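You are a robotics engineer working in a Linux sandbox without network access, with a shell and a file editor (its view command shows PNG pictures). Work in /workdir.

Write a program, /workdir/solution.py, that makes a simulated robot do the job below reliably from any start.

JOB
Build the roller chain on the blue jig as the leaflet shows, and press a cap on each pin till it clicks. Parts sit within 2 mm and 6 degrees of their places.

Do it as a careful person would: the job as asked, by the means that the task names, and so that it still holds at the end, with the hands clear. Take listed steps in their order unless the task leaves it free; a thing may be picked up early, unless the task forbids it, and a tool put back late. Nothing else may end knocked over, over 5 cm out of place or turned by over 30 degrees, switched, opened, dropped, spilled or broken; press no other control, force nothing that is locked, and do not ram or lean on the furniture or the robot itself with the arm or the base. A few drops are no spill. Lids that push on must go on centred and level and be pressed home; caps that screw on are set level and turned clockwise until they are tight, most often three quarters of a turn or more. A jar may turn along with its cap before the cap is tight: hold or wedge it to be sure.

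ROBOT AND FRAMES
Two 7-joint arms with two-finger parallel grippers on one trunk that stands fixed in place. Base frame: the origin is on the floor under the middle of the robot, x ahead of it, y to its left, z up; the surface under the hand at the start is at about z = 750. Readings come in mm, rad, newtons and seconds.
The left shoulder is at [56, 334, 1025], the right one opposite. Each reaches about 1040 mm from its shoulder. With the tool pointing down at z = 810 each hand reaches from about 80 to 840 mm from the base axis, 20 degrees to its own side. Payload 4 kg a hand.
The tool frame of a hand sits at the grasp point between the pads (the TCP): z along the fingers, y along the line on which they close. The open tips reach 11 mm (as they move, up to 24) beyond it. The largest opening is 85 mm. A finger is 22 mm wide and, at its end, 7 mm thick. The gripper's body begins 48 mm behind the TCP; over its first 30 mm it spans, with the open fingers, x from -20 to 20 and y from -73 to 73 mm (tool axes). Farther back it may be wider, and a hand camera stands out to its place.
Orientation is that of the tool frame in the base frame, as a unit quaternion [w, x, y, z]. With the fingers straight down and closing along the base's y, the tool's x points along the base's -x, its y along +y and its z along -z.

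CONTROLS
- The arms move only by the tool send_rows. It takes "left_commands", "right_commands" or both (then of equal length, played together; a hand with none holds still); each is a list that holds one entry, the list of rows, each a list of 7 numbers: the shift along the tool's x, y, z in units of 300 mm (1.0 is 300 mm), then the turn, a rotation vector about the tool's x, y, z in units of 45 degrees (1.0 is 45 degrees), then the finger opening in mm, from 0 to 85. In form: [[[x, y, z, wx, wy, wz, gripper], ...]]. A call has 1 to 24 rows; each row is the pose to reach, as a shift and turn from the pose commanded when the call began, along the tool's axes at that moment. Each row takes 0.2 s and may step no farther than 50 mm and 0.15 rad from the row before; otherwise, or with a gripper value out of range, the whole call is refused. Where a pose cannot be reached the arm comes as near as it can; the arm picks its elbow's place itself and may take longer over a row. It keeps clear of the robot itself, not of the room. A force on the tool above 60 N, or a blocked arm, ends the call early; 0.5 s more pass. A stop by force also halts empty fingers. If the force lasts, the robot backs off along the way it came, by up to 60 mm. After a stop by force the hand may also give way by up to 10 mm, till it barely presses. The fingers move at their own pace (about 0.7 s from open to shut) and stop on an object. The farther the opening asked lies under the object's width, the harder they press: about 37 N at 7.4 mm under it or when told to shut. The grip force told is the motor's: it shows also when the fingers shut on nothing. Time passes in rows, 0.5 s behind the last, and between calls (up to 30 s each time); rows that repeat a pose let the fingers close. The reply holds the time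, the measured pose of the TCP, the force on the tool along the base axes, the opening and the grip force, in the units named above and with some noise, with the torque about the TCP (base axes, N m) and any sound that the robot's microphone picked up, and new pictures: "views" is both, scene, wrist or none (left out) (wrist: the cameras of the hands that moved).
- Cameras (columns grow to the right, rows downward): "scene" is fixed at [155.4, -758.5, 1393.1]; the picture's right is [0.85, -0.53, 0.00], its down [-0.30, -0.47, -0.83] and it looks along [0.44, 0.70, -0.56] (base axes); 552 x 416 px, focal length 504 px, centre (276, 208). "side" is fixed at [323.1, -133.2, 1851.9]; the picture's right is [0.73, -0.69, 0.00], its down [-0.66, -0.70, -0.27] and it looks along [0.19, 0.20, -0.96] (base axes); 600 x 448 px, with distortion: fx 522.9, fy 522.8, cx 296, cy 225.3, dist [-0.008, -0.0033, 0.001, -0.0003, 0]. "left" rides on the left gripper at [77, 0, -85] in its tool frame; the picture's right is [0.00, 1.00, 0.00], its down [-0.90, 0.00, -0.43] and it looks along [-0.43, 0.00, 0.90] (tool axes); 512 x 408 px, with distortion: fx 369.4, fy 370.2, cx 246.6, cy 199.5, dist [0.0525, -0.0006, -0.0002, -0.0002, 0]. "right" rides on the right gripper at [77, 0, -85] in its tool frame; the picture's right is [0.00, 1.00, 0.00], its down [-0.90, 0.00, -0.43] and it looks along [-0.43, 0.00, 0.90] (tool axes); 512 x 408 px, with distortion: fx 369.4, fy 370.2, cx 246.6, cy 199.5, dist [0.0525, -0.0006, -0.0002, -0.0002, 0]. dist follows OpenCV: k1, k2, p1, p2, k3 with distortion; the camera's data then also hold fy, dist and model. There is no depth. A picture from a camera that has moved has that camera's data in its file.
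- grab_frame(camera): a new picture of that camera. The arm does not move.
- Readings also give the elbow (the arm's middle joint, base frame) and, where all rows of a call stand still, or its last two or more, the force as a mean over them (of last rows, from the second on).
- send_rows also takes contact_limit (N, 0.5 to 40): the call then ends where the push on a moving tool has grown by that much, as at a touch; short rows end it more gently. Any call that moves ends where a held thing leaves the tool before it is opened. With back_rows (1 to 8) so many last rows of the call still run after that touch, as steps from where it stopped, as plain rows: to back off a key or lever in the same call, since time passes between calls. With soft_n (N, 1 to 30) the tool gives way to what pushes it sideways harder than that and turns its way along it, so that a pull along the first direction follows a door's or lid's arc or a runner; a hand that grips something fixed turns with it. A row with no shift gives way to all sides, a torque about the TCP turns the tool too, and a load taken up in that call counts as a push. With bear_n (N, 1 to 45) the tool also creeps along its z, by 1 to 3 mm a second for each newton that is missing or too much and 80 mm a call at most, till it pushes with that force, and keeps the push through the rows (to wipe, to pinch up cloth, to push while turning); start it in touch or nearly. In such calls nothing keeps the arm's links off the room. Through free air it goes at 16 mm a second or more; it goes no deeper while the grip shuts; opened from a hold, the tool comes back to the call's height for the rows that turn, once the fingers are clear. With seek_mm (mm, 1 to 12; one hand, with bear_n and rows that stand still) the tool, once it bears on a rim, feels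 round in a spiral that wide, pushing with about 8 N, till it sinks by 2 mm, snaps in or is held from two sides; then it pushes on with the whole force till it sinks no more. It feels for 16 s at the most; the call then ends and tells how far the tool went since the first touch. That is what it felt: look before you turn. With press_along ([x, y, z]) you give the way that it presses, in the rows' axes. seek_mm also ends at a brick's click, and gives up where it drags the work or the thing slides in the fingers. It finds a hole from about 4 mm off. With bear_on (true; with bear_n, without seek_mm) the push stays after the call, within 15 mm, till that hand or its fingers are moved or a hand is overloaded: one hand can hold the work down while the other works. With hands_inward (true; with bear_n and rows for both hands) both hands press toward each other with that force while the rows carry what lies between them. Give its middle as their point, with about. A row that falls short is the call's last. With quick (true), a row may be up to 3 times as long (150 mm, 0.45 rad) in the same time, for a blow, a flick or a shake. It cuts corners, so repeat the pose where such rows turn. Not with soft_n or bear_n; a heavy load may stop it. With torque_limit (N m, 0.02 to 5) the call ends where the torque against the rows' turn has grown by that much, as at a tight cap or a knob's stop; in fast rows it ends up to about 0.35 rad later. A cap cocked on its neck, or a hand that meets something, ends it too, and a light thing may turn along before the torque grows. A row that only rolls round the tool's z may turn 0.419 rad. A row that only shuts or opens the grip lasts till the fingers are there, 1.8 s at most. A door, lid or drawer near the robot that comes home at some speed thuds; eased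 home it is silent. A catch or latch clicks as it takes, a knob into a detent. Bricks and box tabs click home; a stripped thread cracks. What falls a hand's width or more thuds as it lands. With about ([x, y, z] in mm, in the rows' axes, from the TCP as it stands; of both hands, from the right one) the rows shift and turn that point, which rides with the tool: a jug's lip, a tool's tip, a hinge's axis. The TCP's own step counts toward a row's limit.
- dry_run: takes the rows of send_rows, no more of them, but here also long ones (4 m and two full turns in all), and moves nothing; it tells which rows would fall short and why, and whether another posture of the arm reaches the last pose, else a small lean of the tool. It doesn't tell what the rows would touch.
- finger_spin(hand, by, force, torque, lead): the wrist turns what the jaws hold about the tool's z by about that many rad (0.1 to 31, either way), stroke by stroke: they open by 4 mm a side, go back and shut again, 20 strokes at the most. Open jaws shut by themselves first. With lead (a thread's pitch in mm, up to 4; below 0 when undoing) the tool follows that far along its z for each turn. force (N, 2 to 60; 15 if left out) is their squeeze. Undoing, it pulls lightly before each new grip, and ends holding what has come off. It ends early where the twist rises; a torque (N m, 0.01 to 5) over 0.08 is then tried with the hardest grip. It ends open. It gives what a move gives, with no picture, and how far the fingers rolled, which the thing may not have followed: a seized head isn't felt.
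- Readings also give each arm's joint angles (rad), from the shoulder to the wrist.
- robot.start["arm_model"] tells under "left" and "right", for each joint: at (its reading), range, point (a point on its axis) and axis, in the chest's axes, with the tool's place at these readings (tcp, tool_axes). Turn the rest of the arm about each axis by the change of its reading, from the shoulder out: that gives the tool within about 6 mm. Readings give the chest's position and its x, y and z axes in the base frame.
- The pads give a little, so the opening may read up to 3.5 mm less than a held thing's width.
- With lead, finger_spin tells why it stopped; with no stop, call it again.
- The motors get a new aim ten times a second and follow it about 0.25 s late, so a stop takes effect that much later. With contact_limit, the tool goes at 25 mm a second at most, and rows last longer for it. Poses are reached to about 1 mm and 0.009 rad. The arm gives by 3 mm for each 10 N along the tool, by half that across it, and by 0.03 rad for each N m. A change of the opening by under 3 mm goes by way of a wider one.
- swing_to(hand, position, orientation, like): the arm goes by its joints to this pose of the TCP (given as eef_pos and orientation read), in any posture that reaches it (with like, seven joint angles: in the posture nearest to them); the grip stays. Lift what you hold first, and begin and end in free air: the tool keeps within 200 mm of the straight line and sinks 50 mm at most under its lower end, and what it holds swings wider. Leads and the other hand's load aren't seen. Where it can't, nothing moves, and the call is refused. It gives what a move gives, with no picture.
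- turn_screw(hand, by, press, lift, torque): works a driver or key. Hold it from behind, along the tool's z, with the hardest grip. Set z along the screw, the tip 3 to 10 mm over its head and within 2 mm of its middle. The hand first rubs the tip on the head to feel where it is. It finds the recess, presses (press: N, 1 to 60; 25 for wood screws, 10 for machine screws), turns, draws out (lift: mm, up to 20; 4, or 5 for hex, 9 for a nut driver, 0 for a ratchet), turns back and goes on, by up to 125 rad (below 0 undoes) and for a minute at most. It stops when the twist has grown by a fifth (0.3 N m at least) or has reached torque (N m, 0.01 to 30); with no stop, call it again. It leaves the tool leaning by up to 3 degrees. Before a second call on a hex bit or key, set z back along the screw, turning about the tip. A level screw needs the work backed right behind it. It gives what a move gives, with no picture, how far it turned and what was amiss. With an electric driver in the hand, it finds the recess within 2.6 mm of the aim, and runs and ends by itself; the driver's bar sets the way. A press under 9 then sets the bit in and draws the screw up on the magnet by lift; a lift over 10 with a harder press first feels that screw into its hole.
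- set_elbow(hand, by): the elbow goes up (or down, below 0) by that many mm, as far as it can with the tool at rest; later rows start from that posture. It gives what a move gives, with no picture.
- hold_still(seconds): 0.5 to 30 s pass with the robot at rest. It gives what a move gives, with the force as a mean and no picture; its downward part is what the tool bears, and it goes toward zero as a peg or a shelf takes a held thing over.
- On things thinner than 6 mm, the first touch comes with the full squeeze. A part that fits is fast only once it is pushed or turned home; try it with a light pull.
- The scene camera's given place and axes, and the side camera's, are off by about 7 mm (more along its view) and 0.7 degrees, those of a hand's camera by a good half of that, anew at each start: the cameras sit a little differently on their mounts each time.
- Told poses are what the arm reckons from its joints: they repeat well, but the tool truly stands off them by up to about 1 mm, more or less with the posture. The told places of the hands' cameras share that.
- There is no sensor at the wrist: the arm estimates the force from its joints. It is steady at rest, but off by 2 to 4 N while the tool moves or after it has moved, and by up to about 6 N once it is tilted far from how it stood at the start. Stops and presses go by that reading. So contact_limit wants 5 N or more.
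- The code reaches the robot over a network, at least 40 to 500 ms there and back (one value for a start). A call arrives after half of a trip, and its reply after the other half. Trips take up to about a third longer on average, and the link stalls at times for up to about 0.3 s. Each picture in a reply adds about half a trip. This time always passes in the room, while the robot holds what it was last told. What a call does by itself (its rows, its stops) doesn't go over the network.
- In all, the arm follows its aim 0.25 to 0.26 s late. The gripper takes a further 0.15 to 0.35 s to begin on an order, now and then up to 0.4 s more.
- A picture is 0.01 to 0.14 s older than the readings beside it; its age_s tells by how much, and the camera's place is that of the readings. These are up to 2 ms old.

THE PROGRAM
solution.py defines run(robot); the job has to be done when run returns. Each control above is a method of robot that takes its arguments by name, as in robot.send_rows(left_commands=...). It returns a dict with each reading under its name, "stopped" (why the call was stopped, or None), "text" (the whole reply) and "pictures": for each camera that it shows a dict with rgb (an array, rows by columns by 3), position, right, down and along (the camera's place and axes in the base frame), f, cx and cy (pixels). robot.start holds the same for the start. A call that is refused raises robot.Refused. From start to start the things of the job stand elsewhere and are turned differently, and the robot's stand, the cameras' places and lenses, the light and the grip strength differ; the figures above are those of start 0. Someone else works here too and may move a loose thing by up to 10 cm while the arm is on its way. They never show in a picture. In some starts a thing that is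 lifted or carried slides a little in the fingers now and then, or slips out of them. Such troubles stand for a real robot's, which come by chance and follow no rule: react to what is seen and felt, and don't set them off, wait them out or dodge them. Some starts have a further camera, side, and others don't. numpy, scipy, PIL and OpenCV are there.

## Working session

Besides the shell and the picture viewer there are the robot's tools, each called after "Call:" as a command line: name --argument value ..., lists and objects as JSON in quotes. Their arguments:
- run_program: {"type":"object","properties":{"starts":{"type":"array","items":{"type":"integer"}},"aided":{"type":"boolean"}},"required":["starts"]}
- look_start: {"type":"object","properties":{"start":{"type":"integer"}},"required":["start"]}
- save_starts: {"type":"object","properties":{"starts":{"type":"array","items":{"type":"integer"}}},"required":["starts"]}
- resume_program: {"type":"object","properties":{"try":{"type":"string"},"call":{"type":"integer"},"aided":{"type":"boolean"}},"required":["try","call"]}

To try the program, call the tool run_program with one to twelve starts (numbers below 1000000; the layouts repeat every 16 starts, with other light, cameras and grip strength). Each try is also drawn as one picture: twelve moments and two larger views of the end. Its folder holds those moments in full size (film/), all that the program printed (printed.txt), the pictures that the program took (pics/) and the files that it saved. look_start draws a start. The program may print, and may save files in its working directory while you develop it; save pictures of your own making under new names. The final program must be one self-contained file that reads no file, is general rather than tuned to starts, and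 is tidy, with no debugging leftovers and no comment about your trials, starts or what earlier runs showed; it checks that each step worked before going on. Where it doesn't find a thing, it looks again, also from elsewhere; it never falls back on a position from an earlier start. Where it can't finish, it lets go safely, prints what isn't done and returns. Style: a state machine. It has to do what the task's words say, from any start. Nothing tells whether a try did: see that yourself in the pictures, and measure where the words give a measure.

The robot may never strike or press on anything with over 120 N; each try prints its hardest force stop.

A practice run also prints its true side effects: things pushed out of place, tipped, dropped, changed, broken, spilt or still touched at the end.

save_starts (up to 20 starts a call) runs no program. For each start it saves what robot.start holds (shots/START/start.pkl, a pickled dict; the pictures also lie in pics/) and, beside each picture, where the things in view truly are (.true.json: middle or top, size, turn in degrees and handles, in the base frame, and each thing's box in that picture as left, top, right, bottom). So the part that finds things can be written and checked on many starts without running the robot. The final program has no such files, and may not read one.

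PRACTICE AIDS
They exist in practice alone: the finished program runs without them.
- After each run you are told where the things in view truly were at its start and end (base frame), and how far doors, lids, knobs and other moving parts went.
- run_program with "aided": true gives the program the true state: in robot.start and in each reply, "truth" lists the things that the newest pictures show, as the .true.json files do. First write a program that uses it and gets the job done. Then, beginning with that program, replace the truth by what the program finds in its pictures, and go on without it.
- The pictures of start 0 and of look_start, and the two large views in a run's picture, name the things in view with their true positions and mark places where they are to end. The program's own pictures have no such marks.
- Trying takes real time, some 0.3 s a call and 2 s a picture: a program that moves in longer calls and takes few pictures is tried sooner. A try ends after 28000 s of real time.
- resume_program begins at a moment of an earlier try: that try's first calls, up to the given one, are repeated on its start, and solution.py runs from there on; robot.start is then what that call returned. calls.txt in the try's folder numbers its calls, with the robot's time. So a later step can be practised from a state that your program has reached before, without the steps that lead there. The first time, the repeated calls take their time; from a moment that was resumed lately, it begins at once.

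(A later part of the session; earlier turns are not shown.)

```bash
cd /workdir/dev; cat src/d_scene.py
```

```text
# ---------------------------------------------------------------- finding the loose parts

# The ways to rest: the tilt of the part's z in degrees, its middle's height, and quarter turns from how it is built in.
STANCES = {LINK: [(0, 15.3, 0), (90, 12.9, 1), (180, 15.3, 0)],
           CAP: [(0, 5, 0), (90, 9.4, 1), (180, 5, 2)],
           PLATE: [(0, 2, 0), (180, 2, 0)],
           PIN: [(0, 24, 0), (94, 7.5, 1), (180, 24, 2)]}
# The ways for a plate or a link to lean on something: its roll and its pitch in degrees.
LEANINGS = [(30, 0), (55, 0), (80, 0), (0, 18), (0, 36), (30, 20), (30, -20), (55, 20), (55, -20)]
NEEDED = {PIN: 4, PLATE: 4, LINK: 3, CAP: 4}
BORES = {PIN: [(0, 3)], PLATE: [(x, 7) for x in ENDS], LINK: [(x, 7) for x in ENDS]}
ROUND = (PIN, CAP)
TINT_REACH = {LINK: 12, CAP: 3, PLATE: 2, PIN: 5}
TINT_SHARE = {LINK: 0.12, CAP: 0.5, PLATE: 0.35, PIN: 0.3}
CLEAR, SURE, LIKELY = 0.68, 0.56, 0.42
BORDER = 120
CLIP = -20.5 * Z


def rests(shape):
    """For each stance that looks different, its poses on a surface at height 0."""
    for tilt, height, turns in STANCES[shape]:
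        yaws = range(0, 180, 6) if shape not in ROUND else range(0, 360, 10) if turns == 1 else [0]
        if turns or not tilt:
            yield [Pose(height * Z, spin(yaw * DEG * Z) @ spin(tilt * DEG * X)) for yaw in yaws]


def leanings(shape):
    """For each way to lean, its poses with the lowest corner at height 0."""
    for roll, pitch in LEANINGS:
        rot = spin(pitch * DEG * Y) @ spin(roll * DEG * X)
        height = -(shape.solids.corners @ rot[2]).min()
        yield [Pose(height * Z, spin(yaw * DEG * Z) @ rot) for yaw in range(0, 360, 8)]


def settled(shape, rot):
    """The way to rest nearest to this rotation, and its quarter turns."""
    up = rot[2]
    tilt, height, turns = min(STANCES[shape], key=lambda stance: abs(stance[0] * DEG - np.arccos(np.clip(up[2], -1, 1))))
    pivot = cross(rot @ (np.sin(tilt * DEG) * unit(up * [shape in ROUND, 1, 0]) + np.cos(tilt * DEG) * Z), Z)
    return Pose(height * Z, spin(unit(pivot) * np.arcsin(min(norm(pivot), 1))) @ rot), turns


def matches(view, shape, stances, seeds, supports):
    """Scored poses, centred on seed pixels, in which the shape's outline falls on edges of the view."""
    tolerance = round_kernel(1.3 * view.scale(view.locate(view.centre, TABLE)[0]))
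    slopes, votes = view.slopes(), np.full((8, *(view.size[::-1] + 2 * BORDER)), 0.4, np.float32)
    for k in range(8):
        strength = np.maximum(slopes[k] - 1.5 * slopes[k - 4] - 0.7, 0)
        layer = cv2.dilate(strength / (strength + 2), tolerance)
        votes[k, BORDER:-BORDER, BORDER:-BORDER] = np.where(view.finger_mask, 0.4, layer)
    seeds = 2 * np.argwhere(seeds[::2, ::2])[:, ::-1]
    tiles = seeds // 48 @ [1, 100]
    for tile in np.unique(tiles):
        pixels = seeds[tiles == tile]
        middle, starts = pixels.mean(0), (pixels + BORDER) @ [1, votes.shape[2]]
        levels = supports(np.concatenate([view.locate(pixels, TABLE + z) for z in (5, 25, 45)]))
        for level, poses in product(levels, stances):
            scored, centre = [], view.locate(middle, level + poses[0].pos[2])[0]
            for rest in poses:
                pose = Pose(centre, rest.rot)
                points, tangents, _, _, weights = shape.edges(pose.local(view.camera.pos))
                outline, ahead = view.project(pose([points, points + 0.2 * tangents]))
                layers = (np.round(np.arctan2(*(ahead - outline).T[::-1]) * 8 / np.pi).astype(int) + 4) % 8
                offsets = np.clip(outline - middle, -BORDER, BORDER).round().astype(int) @ [1, votes.shape[2]]
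                scores = votes.take(starts[:, None] + (offsets + layers * votes[0].size)) @ weights / weights.sum()
                scored.append((scores.max(), pixels[scores > scores.max() - 0.005].mean(0), pose))
            score, pixel, pose = max(scored, key=itemgetter(0))
            yield score, Pose(view.locate(pixel, pose.pos[2])[0], pose.rot)


def is_lying_pin(thing):
    return thing.shape is PIN and abs(thing.pose.rot[2, 2]) < 0.6


def streak(view, pose):
    """From 0 to 1: how clearly a lying pin shows the bright streak that runs along its shaft."""
    axis = pose.rot[:, 2]
    aside = unit(np.cross(axis, view.camera.pos - pose.pos))
    pixels = view.project(pose.pos + np.arange(-12, 19, 2.0)[:, None, None] * axis + np.arange(-7, 7.1, 0.5)[:, None] * aside)
    patch = sample(view.light, pixels[view.shows(pixels).all(1) | (np.arange(len(pixels)) == 8)]).mean(-1)
    profile = patch.mean(0)
    ridge = profile.max() - max(profile[:profile.argmax() + 1].min(), profile[profile.argmax():].min())
    return ridge / (ridge + 10) * profile.var() / (patch.var(1).mean() + 1)


def clip_darkness(view, pose, shifts):
    """For each shift of a pin: how black the view is where its clip shows."""
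    ring = np.c_[circle(0, 0, 7.7, 20)[0], np.zeros(20)] + CLIP
    eye = pose.local(view.camera.pos)
    ring = ring[ring[:, :2] @ unit(eye[:2]) > -4]
    return sample(view.specks, view.project(pose(ring) + shifts[:, None])).mean(1)


def shift_grid(reach):
    steps = np.arange(-reach, reach + 0.1, 0.5)
    return np.array(box(steps, steps, [0]))


def traced(pose, views):
    """A lying pin's pose from its clip and its streak, as its sides mirror the table and show no edges."""
    shifts = shift_grid(5)
    for _ in range(2):
        darkness = sum(clip_darkness(view, pose, shifts) for view in views)
        pose = Pose(pose.pos + shifts[darkness.argmax()], pose.rot)
        swung = [pose.nudged(np.r_[0, 0, 0, angle * DEG * Z], pose(CLIP)) for angle in range(-10, 11, 2)]
        pose = max(swung, key=lambda pose: sum(streak(view, pose) for view in views))
    return pose


def credit(thing, views, others):
    """How well the views bear the thing out, from 0 to 1, or None where none shows enough of it."""
    marks, weights, tinted = [], [], []
    for view in views:
        share, seen = Outline(view, thing, others).share, copy(thing)
        if share < 0.55:
            continue
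        if is_lying_pin(seen):
            beyond = max(streak(view, seen.pose @ Pose(way * Z)) for way in (-42, 38))
            darkness = clip_darkness(view, seen.pose, shift_grid(1)).max()
            marks.append(max(streak(view, seen.pose) - beyond, 0) * min(darkness / 0.3, 1.2) * 0.8)
        else:
            fit([view], [seen], stiffness([1, 1, 0.1], [0.1, 0.1, 0.1]), (3, 2) if len(views) > 1 else (), others)
            marks.append(Outline(view, seen, others).agreement())
        inside = view.outline_mask(seen.shape.solids, seen.pose) & ~view.finger_mask
        warm = (view.tints["wood"] | view.tints["yellow"])[inside].sum() / (inside.sum() + 1)
        if seen.shape is PLATE:
            facing = abs(unit(view.camera.pos - seen.pose.pos) @ seen.pose.rot[:, 2])
            marks[-1] *= np.clip(facing / 0.4, 0.3, 1) * np.clip((0.65 - warm) / 0.25, 0.3, 1)
        elif is_lying_pin(seen):
            marks[-1] *= np.clip((0.95 - warm) / 0.25, 0.3, 1)
        tinted.append(view.tints[seen.shape.tint][inside].sum() / (inside.sum() + 1) / TINT_SHARE[seen.shape])
        weights.append((share * view.scale(seen.pose.pos)) ** 2)
    return np.average(marks, weights=weights) * (0.5 + 0.5 * min(max(tinted), 1)) if marks else None


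def fitted(shape, guess, views, others, shifts, turns):
    """A part fitted to the views, with its credit."""
    part = Thing(shape, guess)
    if is_lying_pin(part) and views:
        part.pose = traced(guess, views)
    else:
        fit(views, [part], stiffness(shifts, turns), (6, 4, 3, 2, 2), others)
    part.credit = credit(part, views, others)
    return part


def overlap(thing, other):
    """Whether the two would stand in each other, elsewhere than in a bore."""
    if norm(thing.pose.pos - other.pose.pos) > thing.shape.solids.radius + other.shape.solids.radius:
        return False
    shared = np.concatenate([cores[b.shape.solids.depths(b.pose.local(cores)) > 1]
                             for a, b in ((thing, other), (other, thing)) for cores in [a.pose(a.shape.solids.cores)]])
    for part in (thing, other):
        for x, radius in BORES.get(part.shape, ()):
            shared = shared[np.linalg.norm(part.pose.local(shared)[:, :2] - [x, 0], axis=1) > radius]
    return len(shared) > 0


def clearance(points, things):
    """How near the points come to the things."""
    return -max(thing.shape.solids.depths(thing.pose.local(points)).max() for thing in things)


def is_borne(part, others):
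    """Whether the part's lower half rests on the table or on another thing."""
    points = part.pose(np.r_[part.shape.solids.corners, part.shape.solids.cores])
    height = points[:, 2].min() - TABLE
    return abs(height) < 4 or height > 0 and clearance(points[points[:, 2] < part.pose.pos[2]], others) < 4


def same_patch(thing, other, views):
    """Whether the two are alike and cover much the same pixels in one of the views."""
    if thing.shape is not other.shape or norm(thing.pose.pos - other.pose.pos) > 60:
        return False
    pairs = ([view.outline_mask(part.shape.solids, part.pose) for part in (thing, other)] for view in views
             if view.looks_down_on(thing.pose.pos))
    return any((a & b).sum() > 0.5 * (a | b).sum() for a, b in pairs)


class Relief:
    """How high things stand over each square mm of the table."""
    CORNER, CELLS = np.array([0, -900]), (1200, 1800)

    def __init__(self, heights=None):
        self.heights = np.full(self.CELLS, TABLE, np.float32) if heights is None else heights

    @classmethod
    def cells(cls, points):
        spots = np.clip(points[..., :2] - cls.CORNER, 0, np.subtract(cls.CELLS, 1)).round().astype(np.int32)
        return spots[..., 0], spots[..., 1]

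    def at(self, points):
        return self.heights[self.cells(points)]

    def with_things(self, things):
        drawn = np.zeros_like(self.heights)
        pieces = [thing.pose(piece) for thing in things for piece in thing.shape.solids.pieces]
        for corners in sorted(pieces, key=lambda corners: corners[:, 2].max()):
            cv2.fillConvexPoly(drawn, cv2.convexHull(np.stack(self.cells(corners)[::-1], -1)), corners[:, 2].max())
        return Relief(np.maximum(self.heights, drawn))

    def widened(self, margin):
        return Relief(cv2.dilate(self.heights, round_kernel(margin)))


def surroundings(views, fixtures):
    """The relief of what no view shows to be table: clutter rises from its sides, the leaflet from its foot."""
    rows, columns = np.mgrid[:Relief.CELLS[0]:3, :Relief.CELLS[1]:3]
    spots = np.stack([rows + Relief.CORNER[0] + 1, columns + Relief.CORNER[1] + 1, 0 * rows + TABLE], -1)
    free = (spots[..., 0] < 300) | (Relief().with_things(fixtures).widened(20).at(spots) > TABLE)
    paper = np.zeros_like(free)
    for view in views:
        smooth = view.tints["table"] & (cv2.GaussianBlur(view.slopes().max(0), (0, 0), 1) < 2.5)
        _, labels, sizes, _ = cv2.connectedComponentsWithStats(smooth.astype(np.uint8), connectivity=4)
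        table = cv2.dilate((smooth & (sizes[labels, cv2.CC_STAT_AREA] > 5000)).astype(np.uint8), round_kernel(2))
        pixels = view.project(spots)
        free |= view.shows(pixels) & (sample(table, pixels) > 0) & (spots[..., 0] < 1000)
        paper |= view.shows(pixels) & (sample(view.tone(), pixels).min(-1) > 1.2)
    bulky = cv2.morphologyEx((~free).astype(np.uint8), cv2.MORPH_OPEN, round_kernel(12))
    paper = cv2.morphologyEx(paper * bulky, cv2.MORPH_OPEN, round_kernel(4))
    clutter = np.minimum(7 * cv2.distanceTransform(bulky, cv2.DIST_L2, 5), 80)
    leaflet = np.minimum(7 * np.cumsum(bulky * (np.cumsum(paper, axis=0) > 0), axis=0), 290)
    return Relief(cv2.resize(np.float32(TABLE + np.maximum(clutter, leaflet)), Relief.CELLS[::-1]))


def board_mark(board, views, others):
    """How well the views bear out a wooden board, or None where they show too little of it."""
    outlines = [outline for outline in (Outline(view, board, others) for view in views) if outline.share > 0.2]
    return np.average([o.agreement() for o in outlines], weights=[o.share for o in outlines]) if outlines else None


def best_board(guesses, views, others):
    """The board that fits the views best, of those near the guesses."""
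    boards = [copy(guess) for guess in guesses]
    for board in boards:
        fit_to_patch(views, board, stiffness([8, 8, 0.1], [0.1, 0.1, 4]))
    boards = [Thing(board.shape, board.pose @ Pose([x, y, 0])) for board in guesses + boards
              for x, y in ((0, 0), (-7, 0), (7, 0), (0, -4), (0, 4))]
    for board in boards:
        fit(views, [board], stiffness([5, 5, 0.1], [0.1, 0.1, 2]), (6, 5, 4, 3, 2), others)
    return max(boards, key=lambda board: board_mark(board, views, others) or 0)


class Scene:
    """All that is known to be on the table."""

    def __init__(self, jig, views):
        self.jig, self.boards, self.loose, self.built = jig, [], [], {}
        for pose in patches(views, REST):
            guesses = [Thing(shape, Pose([*pose.pos[:2], TABLE + top], pose.rot)) for shape, top in ((STAND, 14), (REST, 8))]
            self.boards.append(best_board(guesses, views, []))
        self.around = surroundings(views, [jig, *self.boards])

    def things(self, without=None):
        return [thing for thing in (self.jig, *self.boards, *self.built.values(), *self.loose) if thing is not without]

    def lacking(self, shape):
        return NEEDED[shape] - sum(thing.shape is shape for thing in self.things())

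    def room(self, without=None):
        return Room(self.around.with_things(self.things(without)))

    def supports(self, spots):
        """The heights of the surfaces under these spots."""
        under, levels = np.full(len(spots), TABLE), set()
        for board in (self.jig, *self.boards):
            over = (abs(board.pose.local(spots)[:, :2]) < board.shape.solids.corners[:, :2].max(0)).all(1)
            under[over] = round(board.pose.pos[2])
            if board.shape is REST and over.any():
                levels.add(TABLE + 8 + RAIL_HEIGHT)
        for part in self.built.values():
            if (abs(part.pose.local(spots)[:, :2]) < part.shape.solids.corners[:, :2].max(0)).all(1).any():
                levels.add(round(part.pose.pos[2] + part.shape.height / 2))
        return levels.union(under)

    def refined(self, thing, views):
        """A copy of a loose part, fitted to the views: as it rests, or tilted where it may lean on something."""
        shape, others = thing.shape, self.things(thing)
        views = [view for view in views if view.shows(view.project(thing.pose.pos), -20)]
        rest, corners = settled(shape, thing.pose.rot)[0], thing.pose(shape.solids.corners)
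        under = min(self.supports(corners), key=lambda level: abs(level + rest.pos[2] - thing.pose.pos[2]))
        level = fitted(shape, Pose([*thing.pose.pos[:2], under]) @ rest, views, others, [4, 4, 0.2], [0.2, 0.2, 5])
        if is_lying_pin(thing) or (level.credit or 0) > 0.75 or clearance(corners, others) > 12:
            return level
        tilted = fitted(shape, thing.pose, views, others, [4, 4, 4], [8, 8, 5])
        return tilted if (tilted.credit or 0) > (level.credit or 0) + 0.08 and is_borne(tilted, others) else level

    def seated(self, slot, views, least, without=None):
        """Whether the views show a part in this slot, with at least that credit."""
        seat = self.jig.pose @ slot.pose
        seen = fitted(slot.shape, seat, views, self.things(without), [2, 2, 0.7], [2, 2, 2])
        return (seen.credit or 0) > least and seen.pose.distance(seat, 30) < 4

    def clashes(self, part, views=()):
        return any(overlap(part, other) or same_patch(part, other, views) for other in self.things())

    def admit(self, rivals, least, most, views):
        """Adds the parts with at least that merit, the best first and so many at most. Returns their number."""
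        before = len(self.loose)
        for merit, part in sorted(rivals, key=itemgetter(0), reverse=True):
            if merit > least and len(self.loose) < before + most and not self.clashes(part, views):
                self.loose.append(part)
        return len(self.loose) - before

    def follow_boards(self, views):
        """Finds a wooden board again that has been pushed."""
        for board in self.boards:
            others = self.things(board)
            mark = board_mark(board, views, others)
            if mark is not None and mark < 0.35:
                guesses = [Thing(board.shape, Pose([*pose.pos[:2], board.pose.pos[2]], pose.rot))
                           for pose in patches(views, REST) if norm(pose.pos - board.pose.pos) < 120]
                found = best_board([board, *guesses], views, others)
                if (board_mark(found, views, others) or 0) > max(mark + 0.12, 0.33):
                    board.pose = found.pose

    def update(self, views, sought=None, doubted=None):
        """Fits the known things again, forgets the parts that have gone, and finds those that are lacking."""
        self.follow_boards(views)
        doubtful = [doubted] if doubted else []
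        for part in self.loose:
            again = self.refined(part, views) if any(view.looks_down_on(part.pose.pos) for view in views) else None
            if again and again.credit is not None:
                part.pose, part.credit = again.pose, again.credit
                if part.credit < LIKELY and part is not doubted:
                    doubtful.append(part)
        for shape in STANCES:
            known = [part for part in doubtful if part.shape is shape]
            self.loose = [part for part in self.loose if part not in known]
            wanted = max(self.lacking(shape), len(known), shape is sought)
            rivals = [(part.credit + 0.1, part) for part in known]
            if wanted:
                rivals += [(part.credit, part) for part in self.discover(views, shape, list(rests(shape)))]
                wanted -= self.admit(rivals, CLEAR, wanted, views)
            if wanted and shape is sought and shape not in ROUND:
                rivals += [(part.credit - 0.05, part) for part in self.discover(views, shape, list(leanings(shape)))]
            self.admit(rivals, LIKELY, wanted, views)

    def in_the_open(self, spots):
        """Which of the spots lie on the part of the table that the hands work on, clear of leaflet and clutter."""
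        return (self.around.at(spots) < TABLE + 15) & (abs(spots[:, :2] - [600, 0]) < [340, 640]).all(1)

    def discover(self, views, shape, stances):
        """Parts of this shape, in or near these stances, that may explain what the known things don't."""
        guesses = []
        for view in views:
            seeds = view.tints[shape.tint].copy()
            for thing in (*self.built.values(), *self.loose):
                seeds &= ~view.outline_mask(thing.shape.solids, thing.pose, 3)
            if shape is not PIN:
                seeds = cv2.morphologyEx(seeds.astype(np.uint8), cv2.MORPH_OPEN, round_kernel(2)) > 0
            reach = TINT_REACH[shape] * view.scale(view.locate(view.centre, TABLE)[0])
            seeds = (cv2.distanceTransform((~seeds).astype(np.uint8), cv2.DIST_L2, 3) < reach) & ~view.finger_mask
            if seeds.any():
                seeds[seeds] = self.in_the_open(view.locate(np.argwhere(seeds)[:, ::-1], TABLE + 30))
                guesses += [match for match in matches(view, shape, stances, seeds, self.supports) if match[0] > 0.5]
        found = []
        for _, pose in sorted(guesses, key=itemgetter(0), reverse=True):
            guess = Thing(shape, pose)
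            rivals = [other for other in found if overlap(guess, other)]
            if len(rivals) < 6 and all((rival.credit or 0) < CLEAR for rival in rivals) and len(found) < 40:
                if not self.clashes(guess):
                    found.append(self.refined(guess, views))
        ring = np.c_[circle(0, 0, 12, 8)[0], np.zeros(8)]
        return [thing for thing in found if thing.credit and self.in_the_open(thing.pose.pos + ring).all()]
```

```bash
cd /workdir/dev; cat src/e_hand.py src/f_plan.py
```

```text
# ---------------------------------------------------------------- moving a hand

UPPER_ARM, FOREARM, WRIST_TO_TCP = 420.8, 314.4, 310.0
OPEN = 85


class Dropped(Exception):
    """The held part has left the fingers."""


class Blocked(Exception):
    """The hand did not get to where it was sent."""


def paced(poses, step):
    """Poses along the line through the given ones, each within a row's reach of the one before."""
    twists = [after.twist_from(before) for before, after in zip(poses, poses[1:])]
    lengths = np.cumsum([0] + [max(norm(twist[:3]) / step, norm(twist[3:]) / 0.125, 1e-6) for twist in twists])
    marks = np.interp(np.linspace(0, lengths[-1], int(np.ceil(lengths[-1])) + 1)[1:], lengths, range(len(poses)))
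    legs = np.minimum(marks.astype(int), len(twists) - 1)
    return [poses[leg].nudged((mark - leg) * twists[leg]) for mark, leg in zip(marks, legs)]


class Hand:
    def __init__(self, robot, name):
        self.robot, self.name, self.side = robot, name, 1 if name == "left" else -1
        first, second = robot.start["arm_model"][name]["point"][:2]
        self.shoulder = np.add(robot.start["chest position"], [first[0], first[1], second[2]])
        self.grip, self.held_width, self.clicked = OPEN, None, False
        self.read(robot.start)
        picture = robot.start["pictures"][name]
        axes = Rotation.from_matrix(np.transpose([picture["right"], picture["down"], picture["along"]])).as_matrix()
        self.mount, self.grey = self.pose.inverse() @ Pose(picture["position"], axes), np.ones(3)
        self.home = Pose([400, 470 * self.side, 1040], tool_rot(self.side * 120 * DEG))

    def read(self, reply):
        w, x, y, z = reply[f"{self.name}_orientation"]
        self.pose = Pose(reply[f"{self.name}_eef_pos"], Rotation.from_quat([x, y, z, w]).as_matrix())
        self.opening = max(reply[f"{self.name}_opening"], 0)
        self.joints, self.elbow = reply[f"{self.name}_joint angles"], reply[f"{self.name}_elbow"]
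        self.stopped = reply["stopped"]
        if self.held_width and (self.opening < self.held_width - 6 or "left the tool" in (self.stopped or "")):
            self.held_width = None
            raise Dropped

    def call(self, control, **arguments):
        """Uses one of the robot's controls, and listens for a cap's click."""
        try:
            reply = control(**arguments)
        except self.robot.Refused as refusal:
            raise Blocked from refusal
        self.clicked |= any(line.startswith("heard") and ("snap" in line or "click" in line)
                            for line in reply["text"].splitlines())
        return reply

    def wrist(self, tool):
        return tool.pos - WRIST_TO_TCP * tool.rot[:, 2] - self.shoulder

    def posture(self, tool):
        """With the elbow up: the elbow's place, and the angles of the three wrist joints."""
        wrist = self.wrist(tool)
        way = unit(wrist)
        along = (UPPER_ARM ** 2 - FOREARM ** 2 + wrist @ wrist) / (2 * norm(wrist))
        elbow = along * way + np.sqrt(max(UPPER_ARM ** 2 - along ** 2, 1)) * unit(Z - way * way[2])
        forearm = unit(wrist - elbow)
        hinge, bend = cross(elbow, forearm), cross(forearm, tool.rot[:, 2])
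        return elbow + self.shoulder, (np.arctan2(cross(hinge, bend) @ forearm, hinge @ bend),
                                       np.arccos(forearm @ tool.rot[:, 2]),
                                       self.side * np.arctan2(-bend @ tool.rot[:, 0], -bend @ tool.rot[:, 1]))

    def strain(self, tool):
        """How awkward the pose is for this arm; infinite where it can't be reached."""
        span, lean = norm(self.wrist(tool)), np.arccos(np.clip(-tool.rot[2, 2], -1, 1))
        if not 340 < span < 705 or lean > 74 * DEG:
            return np.inf
        twist, bend, roll = self.posture(tool)[1]
        if abs(twist) > 2.1 or not 0.3 < bend < 1.85 or abs(roll) > 2.4:
            return np.inf
        return (lean / (15 * DEG)) ** 2 + (max(span - 640, 0) / 35) ** 2 + (roll / 1.8) ** 4 + (twist / 1.5) ** 2

    def send(self, poses, **options):
        """Moves through the poses, and tells whether the hand was stopped on the way."""
        for first in range(0, len(poses), 24):
            steps = [self.pose.inverse() @ pose for pose in poses[first:first + 24]]
            rows = [np.r_[step.pos / 300, rotvec_of(step.rot) / (45 * DEG), self.grip].tolist() for step in steps]
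            self.read(self.call(self.robot.send_rows, **{f"{self.name}_commands": [rows]}, **options))
            if self.stopped or first + 24 < len(poses) and self.misses(poses[first + 23], 4):
                return True
        return False

    def misses(self, goal, tolerance):
        twist = goal.twist_from(self.pose)
        return norm(twist[:3]) > tolerance or norm(twist[3:]) > tolerance / 200

    def move(self, goal, step=20, **options):
        return self.send(paced([self.pose, goal], step), **options)

    def rise(self, height):
        goal = self.pose.raised(height)
        self.move(goal)
        if self.pose.pos[2] < goal.pos[2] - 3:
            self.move(goal)

    def lower(self, goal, force=7):
        """Moves slowly, as far as the first touch."""
        return self.move(goal, 5, contact_limit=force)

    def press(self, force, shift=None, **options):
        """Bears down with that force, standing still or moving by the shift."""
        poses = [self.pose] * 2 if shift is None else paced([self.pose, Pose(shift) @ self.pose], 4)
        self.send(poses, bear_n=force, press_along=(-Z @ self.pose.rot).tolist(), **options)

    def open(self, width):
        self.held_width = None
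        if width != self.grip:
            self.grip = width
            self.send([self.pose])

    def view(self):
        return View(self.call(self.robot.grab_frame, camera=self.name)["pictures"][self.name],
                    self.pose, self.opening, self.mount, self.grey)

    def renewed(self, view):
        """An earlier view of this hand's camera, with the present calibration."""
        return View(view.picture, view.tool, view.opening, self.mount, self.grey)

    def route(self, goal):
        """The way to the goal, within reach, turning in the direction that the last joint allows."""
        start = tool_angles(self.pose.rot)
        turn = wrap(tool_angles(goal.rot) - start)
        swing = np.subtract(*(np.arctan2(wrist[1], wrist[0]) for wrist in map(self.wrist, (goal, self.pose))))
        roll = self.joints[6] - self.side * (turn[0] - swing)
        turn[0] -= self.side * 2 * np.pi * round((self.posture(goal)[1][2] - roll) / (2 * np.pi))
        poses = []
        for share in np.linspace(0, 1, 41):
            yaw, *tilts = start + share * turn
            upright = 1 - min(abs(turn[0]) / 2, 1) * np.sin(np.pi * share)
            pose = Pose(self.pose.pos + share * (goal.pos - self.pose.pos), tool_rot(yaw, *np.multiply(tilts, upright)))
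            wrist = self.wrist(pose)
            pose.pos[:2] -= unit(wrist[:2]) * max(norm(wrist) - 712, 0) * np.sin(np.pi * share) ** 0.2
            poses.append(pose)
        return poses

    def travel(self, goal, room, load=np.zeros((0, 3))):
        """Goes up, across and down to the goal, with hand and load (points in the tool frame) clear of all things."""
        for _ in range(3):
            sag = self.posture(self.pose)[0][2] - self.elbow[2]
            if sag > 70:
                self.read(self.call(self.robot.set_elbow, hand=self.name, by=float(sag)))
            route = self.route(goal)
            cruise = max(pose.pos[2] + room.lack_in_passing(pose, self.opening, load) for pose in route)
            across = [pose.raised(max(cruise - pose.pos[2], 0)) for pose in route]
            step = 30 if self.held_width else 44
            legs = [leg for leg in ([self.pose, across[0]], across, [across[-1], goal])
                    if leg[0].distance(leg[-1], 100) > 0.5]
            self.send([pose for leg in legs for pose in paced(leg, step)])
            if not self.misses(goal, 6):
                return
        raise Blocked


# ---------------------------------------------------------------- planning grips and places

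def wire(pieces, step):
    """Points about a step apart on the lines between the corners of each piece."""
    points = np.concatenate([np.linspace(a, b, int(norm(np.subtract(a, b)) / step) + 2)
                             for piece in pieces for a, b in combinations(piece, 2)])
    return points[np.unique((points / [step / 1.5, step / 1.5, step / 3]).round(), axis=0, return_index=True)[1]]


@lru_cache(maxsize=None)
def finger_points(opening):
    pieces = finger_solids(opening).pieces
    return np.r_[np.concatenate(pieces), wire(pieces[:4], 4), wire(pieces[4:], 9)]


# The gripper's body, the camera and the wrist, in the tool frame.
BODY_POINTS = wire([box((-20, 20), (-40, 40), (-48, -78)), box((50, 108), (-24, 24), (-74, -118)),
                    disc(0, -78, -170, 45), disc(0, -170, -330, 55)], 18)


class Room:
    """The free space over the table."""

    def __init__(self, relief):
        self.relief, self.near, self.far = relief, relief.widened(2), relief.widened(9)

    @staticmethod
    def sunk(relief, points):
        return (relief.at(points) - points[:, 2]).max()

    def lack(self, tool, openings):
        """How far the tool has to rise to stand clear, with the fingers at each of these openings."""
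        fingers = np.concatenate([finger_points(round(opening)) for opening in openings])
        return max(self.sunk(self.near, tool(fingers)) + 0.7, self.sunk(self.far, tool(BODY_POINTS)) + 8, 0)

    def lack_in_passing(self, tool, opening, load):
        points = tool(np.r_[finger_points(round(opening / 5) * 5), BODY_POINTS, load])
        return max(self.sunk(self.far, points) + 18, TABLE + 35 - points[:, 2].min())

    def cleared(self, tool):
        """The pose, raised till the open hand passes over all things."""
        return tool.raised(max(self.lack_in_passing(tool, OPEN, [Z]), 0))

    @cached_property
    def space(self):
        """For each spot of the table, how far away the nearest thing is."""
        return Relief(cv2.distanceTransform((self.relief.heights < TABLE + 1).astype(np.uint8), cv2.DIST_L2, 3))

    def free_spots(self):
        """Places on the table, in reach of both hands, that are far from all things."""
        spots = np.array(box(range(380, 661, 20), range(-200, 201, 20), [TABLE]))
        space = self.space.at(spots)
        merit = np.minimum(space, 80) - 0.1 * np.linalg.norm(spots - [470, 0, TABLE], axis=1)
        chosen = []
        for k in np.argsort(-merit):
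            if space[k] > 55 and all(norm(spots[k] - spot) > 70 for spot in chosen):
                chosen.append(spots[k])
        return chosen[:8]

    def viewpoint(self, hand, spot, distance, yaws):
        """The least awkward pose from which the hand's camera sees the spot ahead of the fingers, or None."""
        aim = hand.mount([0, -0.12 * distance, distance])
        rots = [tool_rot(yaw * DEG, lean * DEG) for yaw in yaws for lean in (0, -12, -24, -36, 12, 24)]
        poses = [(pose, self.cleared(pose)) for pose in (Pose(spot - rot @ aim, rot) for rot in rots)]
        cost, pose = min(((hand.strain(clear) + norm(clear.pos - pose.pos) / 5, clear) for pose, clear in poses),
                         key=itemgetter(0))
        return pose if cost < 30 else None


class Slot:
    """A part's place in the jig's frame, and how far above that place it first meets a spike or a pin."""

    def __init__(self, name, shape, x, z, entry):
        self.name, self.shape, self.pose, self.entry = name, shape, Pose([x, 0, z]), entry


STEPS = [[Slot(f"pin {k + 1}", PIN, x, 24, SPIKE_HEIGHT) for k, x in enumerate(SPIKES)],
         [Slot(f"lower plate {k + 1}", PLATE, x, 6, 44) for k, x in enumerate((-PITCH, PITCH))],
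         [Slot(f"roller link {k + 1}", LINK, x, 23.4, 40) for k, x in enumerate((-2 * PITCH, 0, 2 * PITCH))],
         [Slot(f"upper plate {k + 1}", PLATE, x, 41, 9) for k, x in enumerate((-PITCH, PITCH))],
         [Slot(f"cap {k + 1}", CAP, x, 49, 4) for k, x in enumerate(SPIKES)]]
SLOTS = [slot for step in STEPS for slot in step]

# Where a part is gripped (along its z), how wide it is there, and how far the tips go past that point at best and least.
Grip = namedtuple("Grip", "z width bite least_bite")
GRIPS = {PIN: Grip(6, 12, 12, 2), CAP: Grip(0, 19, 4, 0), PLATE: Grip(0, 20, 4, -1), LINK: Grip(0, 20, 11, 1)}
LENGTH = 76
HOOK_TILT = 32 * DEG
YAWS = [spin(yaw * DEG * Z) for yaw in range(0, 360, 15)]
LEANS = (0, -8, 8, -16, 16, -24, 24, -32, 32, -40, -48, -58, -66)


def closings(part):
    """The directions along which the fingers may close on the part, each with the part's width there."""
    x, y, z = part.pose.rot.T
    width = GRIPS[part.shape].width
    if part.shape in ROUND:
        level = unit(cross(Z, z)) if abs(z[2]) < 0.999 else x
        ways = [spin(angle * DEG * z) @ level for angle in range(0, 360, 15)]
        return [(way, width) for way in ways if abs(way[2]) < 0.15]
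    if part.shape is LINK and abs(y[2]) > 0.8:
        return [(x, LENGTH), (-x, LENGTH)]
    return [(y, width), (-y, width)] if abs(y[2]) < 0.4 else []


def hooks(way, up):
    """Tilts of the shut tool that dip one corner of its tips into a face, leaning more or less toward the way."""
    onto_face = spin(unit(cross(Z, up)) * np.arccos(min(up[2], 1)))
    for swing, x, y in product(DEG * np.array([0, -40, 40, -70, 70]), (-1, 1), (-1, 1)):
        ahead = spin(swing * Z) @ way
        upright = tool_rot(np.arctan2(ahead[1], ahead[0]) - np.arctan2(y, -x))
        yield swing, onto_face @ spin(HOOK_TILT * cross(Z, ahead)) @ upright, np.array([9 * x, 7 * y, tip_reach(0)])


# A way to move a part: the tool's poses at both ends, the opening to come with, and the slot (None: the table).
# With an opening of 0, the part is not gripped but dragged.
Plan = namedtuple("Plan", "cost hand part pick width opening put slot")
NO_PLAN = Plan(200, *[None] * 7)
EASY_COST, DRAG_COST = 6, 12


class Planner:
    """Finds the best way to bring one part to a slot, or else to a better place or stance on the table."""

    def __init__(self, scene, part, slots, failed):
        self.scene, self.part, self.slots, self.failed = scene, part, slots, failed
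        self.room, self.grip = scene.room(part), GRIPS[part.shape]
        self.spots, self.turns = self.room.free_spots(), settled(part.shape, part.pose.rot)[1]

    def looseness(self, hold, width):
        """A cost for holding the part off the middle of the pads."""
        x, _, z = hold(self.grip.z * Z)
        short = (self.grip.bite - tip_reach(width) + z) / (self.grip.bite - self.grip.least_bite)
        return 3 * max(short, 0) ** 2 + (x / 6) ** 2 if short <= 1 and abs(x) < 9 else np.inf

    def picks(self, hands):
        for (way, width), lean in product(closings(self.part), LEANS):
            down = spin(-lean * DEG * way) @ unit(way * way[2] - Z)
            tool = Pose(self.part.pose(self.grip.z * Z) - (tip_reach(width) - self.grip.bite) * down,
                        np.c_[cross(way, down), way, down])
            for hand in hands:
                repeats = sum(tool.distance(pose, 60) < 15 for pose in self.failed)
                strain = max(hand.strain(tool), hand.strain(tool.raised(45)))
                yield strain + 8 * repeats, hand, tool, width

    def targets(self, rot, closing, width):
        """Poses that the part, gripped in this rotation, may be put down in: cost, pose and slot."""
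        for slot in self.slots if self.turns == 0 and width < LENGTH else ():
            for yaw in YAWS[::1 if self.part.shape in ROUND else 12]:
                yield 0, self.scene.jig.pose @ slot.pose @ Pose(rot=yaw), slot
        for angle in (0, 90, -90) if self.turns else (0,):
            rest, turns = settled(self.part.shape, spin(angle * DEG * closing) @ rot)
            if turns <= self.turns:
                cost = 8 * bool(self.slots) + 60 * (turns == self.turns > 0)
                for (rank, spot), yaw in product(enumerate(self.spots), YAWS):
                    if turns != 1 or abs((yaw @ rest.rot)[1, 2]) > 0.9:
                        yield cost + 0.5 * rank, Pose(spot, yaw) @ rest, None

    def puts(self, hand, tool, hold, width, limit):
        """The ways to put the held part down that cost less than the limit, cheapest first."""
        options, grip_pose = [], hold.inverse()
        for cost, target, slot in self.targets(tool.rot @ hold.rot, tool.rot[:, 1], width):
            put = target @ grip_pose
            if cost < limit and (slot is None or put.rot[2, 2] < -0.83):
                cost += max(hand.strain(put), hand.strain(put.raised(slot.entry + 25 if slot else 25)))
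                options.append((cost + 0.05 * abs(put.rot - tool.rot).sum(), target, put, slot))
        for cost, target, put, slot in sorted((option for option in options if option[0] < limit), key=itemgetter(0)):
            yield cost, target, put.raised(self.room.lack(put, (width, min(width + 12, OPEN)))), slot

    def catches(self, way):
        """Where a finger's corner can catch the part to pull it that way: the spot, the way out, the trailing end."""
        pose, shape = self.part.pose, self.part.shape
        up = pose.rot[:, 2] * np.sign(pose.rot[2, 2])
        if shape not in ROUND and up[2] > 0.55:
            return [(pose(x * X) + (shape.height / 2 - 2) * up + 1.5 * way, up, pose(-x * X)) for x in ENDS]
        top = np.r_[pose.pos[:2], pose(shape.solids.corners)[:, 2].max() - 5]
        return [(top - 7 * way, Z, top - PITCH * way)]

    def towed(self, spot, tail, shifts):
        """The part's points at each shift of the spot, with its other end trailing behind."""
        body, heading = self.part.pose(wire(self.part.shape.solids.pieces, 6)) - spot, (spot - tail) * [1, 1, 0]
        for shift in shifts:
            now = unit((spot + shift - tail) * [1, 1, 0])
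            tail = spot + shift - norm(heading) * now
            yield Pose(spot + shift, spin(np.arctan2(cross(heading, now)[2], heading @ now) * Z))(body)

    def pulls(self):
        """The ways to pull the part into the open: cost, spot, way out and shifts."""
        for yaw in YAWS:
            shifts = np.outer(np.arange(0, 91, 6), yaw @ X)
            for spot, up, tail in self.catches(yaw @ X):
                bodies = list(self.towed(spot, tail, shifts))
                jams = np.array([np.clip(self.room.relief.at(body) - body[:, 2] - 1.5, 0, 6).mean() for body in bodies])
                for last in (5, 10, 15):
                    if self.scene.in_the_open(bodies[last]).all():
                        repeats = sum(norm((spot + shifts[last] - pose.pos)[:2]) < 30 for pose in self.failed)
                        crowding = np.clip(15 - self.room.space.at(bodies[last]), 0, None).mean()
                        cost = 0.3 * last + 3 * np.maximum(jams[:last + 1] - jams[0], 0).sum() + 1.5 * crowding
                        yield DRAG_COST + cost + 8 * repeats, spot, up, shifts[:last + 1]

    def best_drag(self, hands):
        best = NO_PLAN
        for cost, spot, up, shifts in sorted(self.pulls(), key=itemgetter(0))[:30]:
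            for swing, rot, corner in hooks(unit(shifts[-1]), up) if cost < best.cost else ():
                path = [Pose(spot + shift - rot @ corner, rot) for shift in shifts]
                for hand in hands:
                    total = cost + 3 * swing ** 2 + max(hand.strain(path[0]), hand.strain(path[-1])) / 2
                    if total < best.cost:
                        total += 4 * self.room.lack(path[0], [0]) + 2 * max(self.room.lack(tool, [0]) for tool in path[1::2])
                    if total < best.cost:
                        best = Plan(total, hand, self.part, path[0], 0, 0, path[-1], None)
        return best

    def best(self, hands):
        plan = self.best_grip(hands)
        if plan.cost > DRAG_COST and (self.part.shape is PLATE or plan is NO_PLAN):
            plan = min(plan, self.best_drag(hands), key=itemgetter(0))
        return plan if plan.hand else None

    def best_grip(self, hands):
        best, hopeless = NO_PLAN, set()
        for cost, hand, tool, width in sorted(self.picks(hands), key=itemgetter(0)):
            if cost >= best.cost:
                break
            for margin, tightness in ((16, 0), (9, 2)):
                openings = (width, min(width + margin / 2, OPEN), min(width + margin, OPEN))
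                pick = tool.raised(self.room.lack(tool, openings))
                hold = pick.inverse() @ self.part.pose
                so_far = cost + tightness + self.looseness(hold, width)
                kind = hand, *hold.pos.round(), *hold.rot[:, 2].round(2), width, self.part.shape in ROUND or hold.rot[1].sum() > 0
                if so_far >= best.cost or (kind, round(so_far)) in hopeless:
                    continue
                hopeless.update((kind, dearer) for dearer in range(round(so_far), 200))
                for put_cost, target, put, slot in self.puts(hand, pick, hold, width, best.cost - so_far):
                    hold = put.inverse() @ target
                    total = cost + tightness + put_cost + self.looseness(hold, width)
                    pick = self.part.pose @ hold.inverse()
                    if total < best.cost and self.room.lack(pick, openings) < 0.3:
                        best = Plan(total, hand, self.part, pick, width, openings[-1], put, slot)
                    if cost + put_cost > best.cost - 0.3:
                        break
        return best
```

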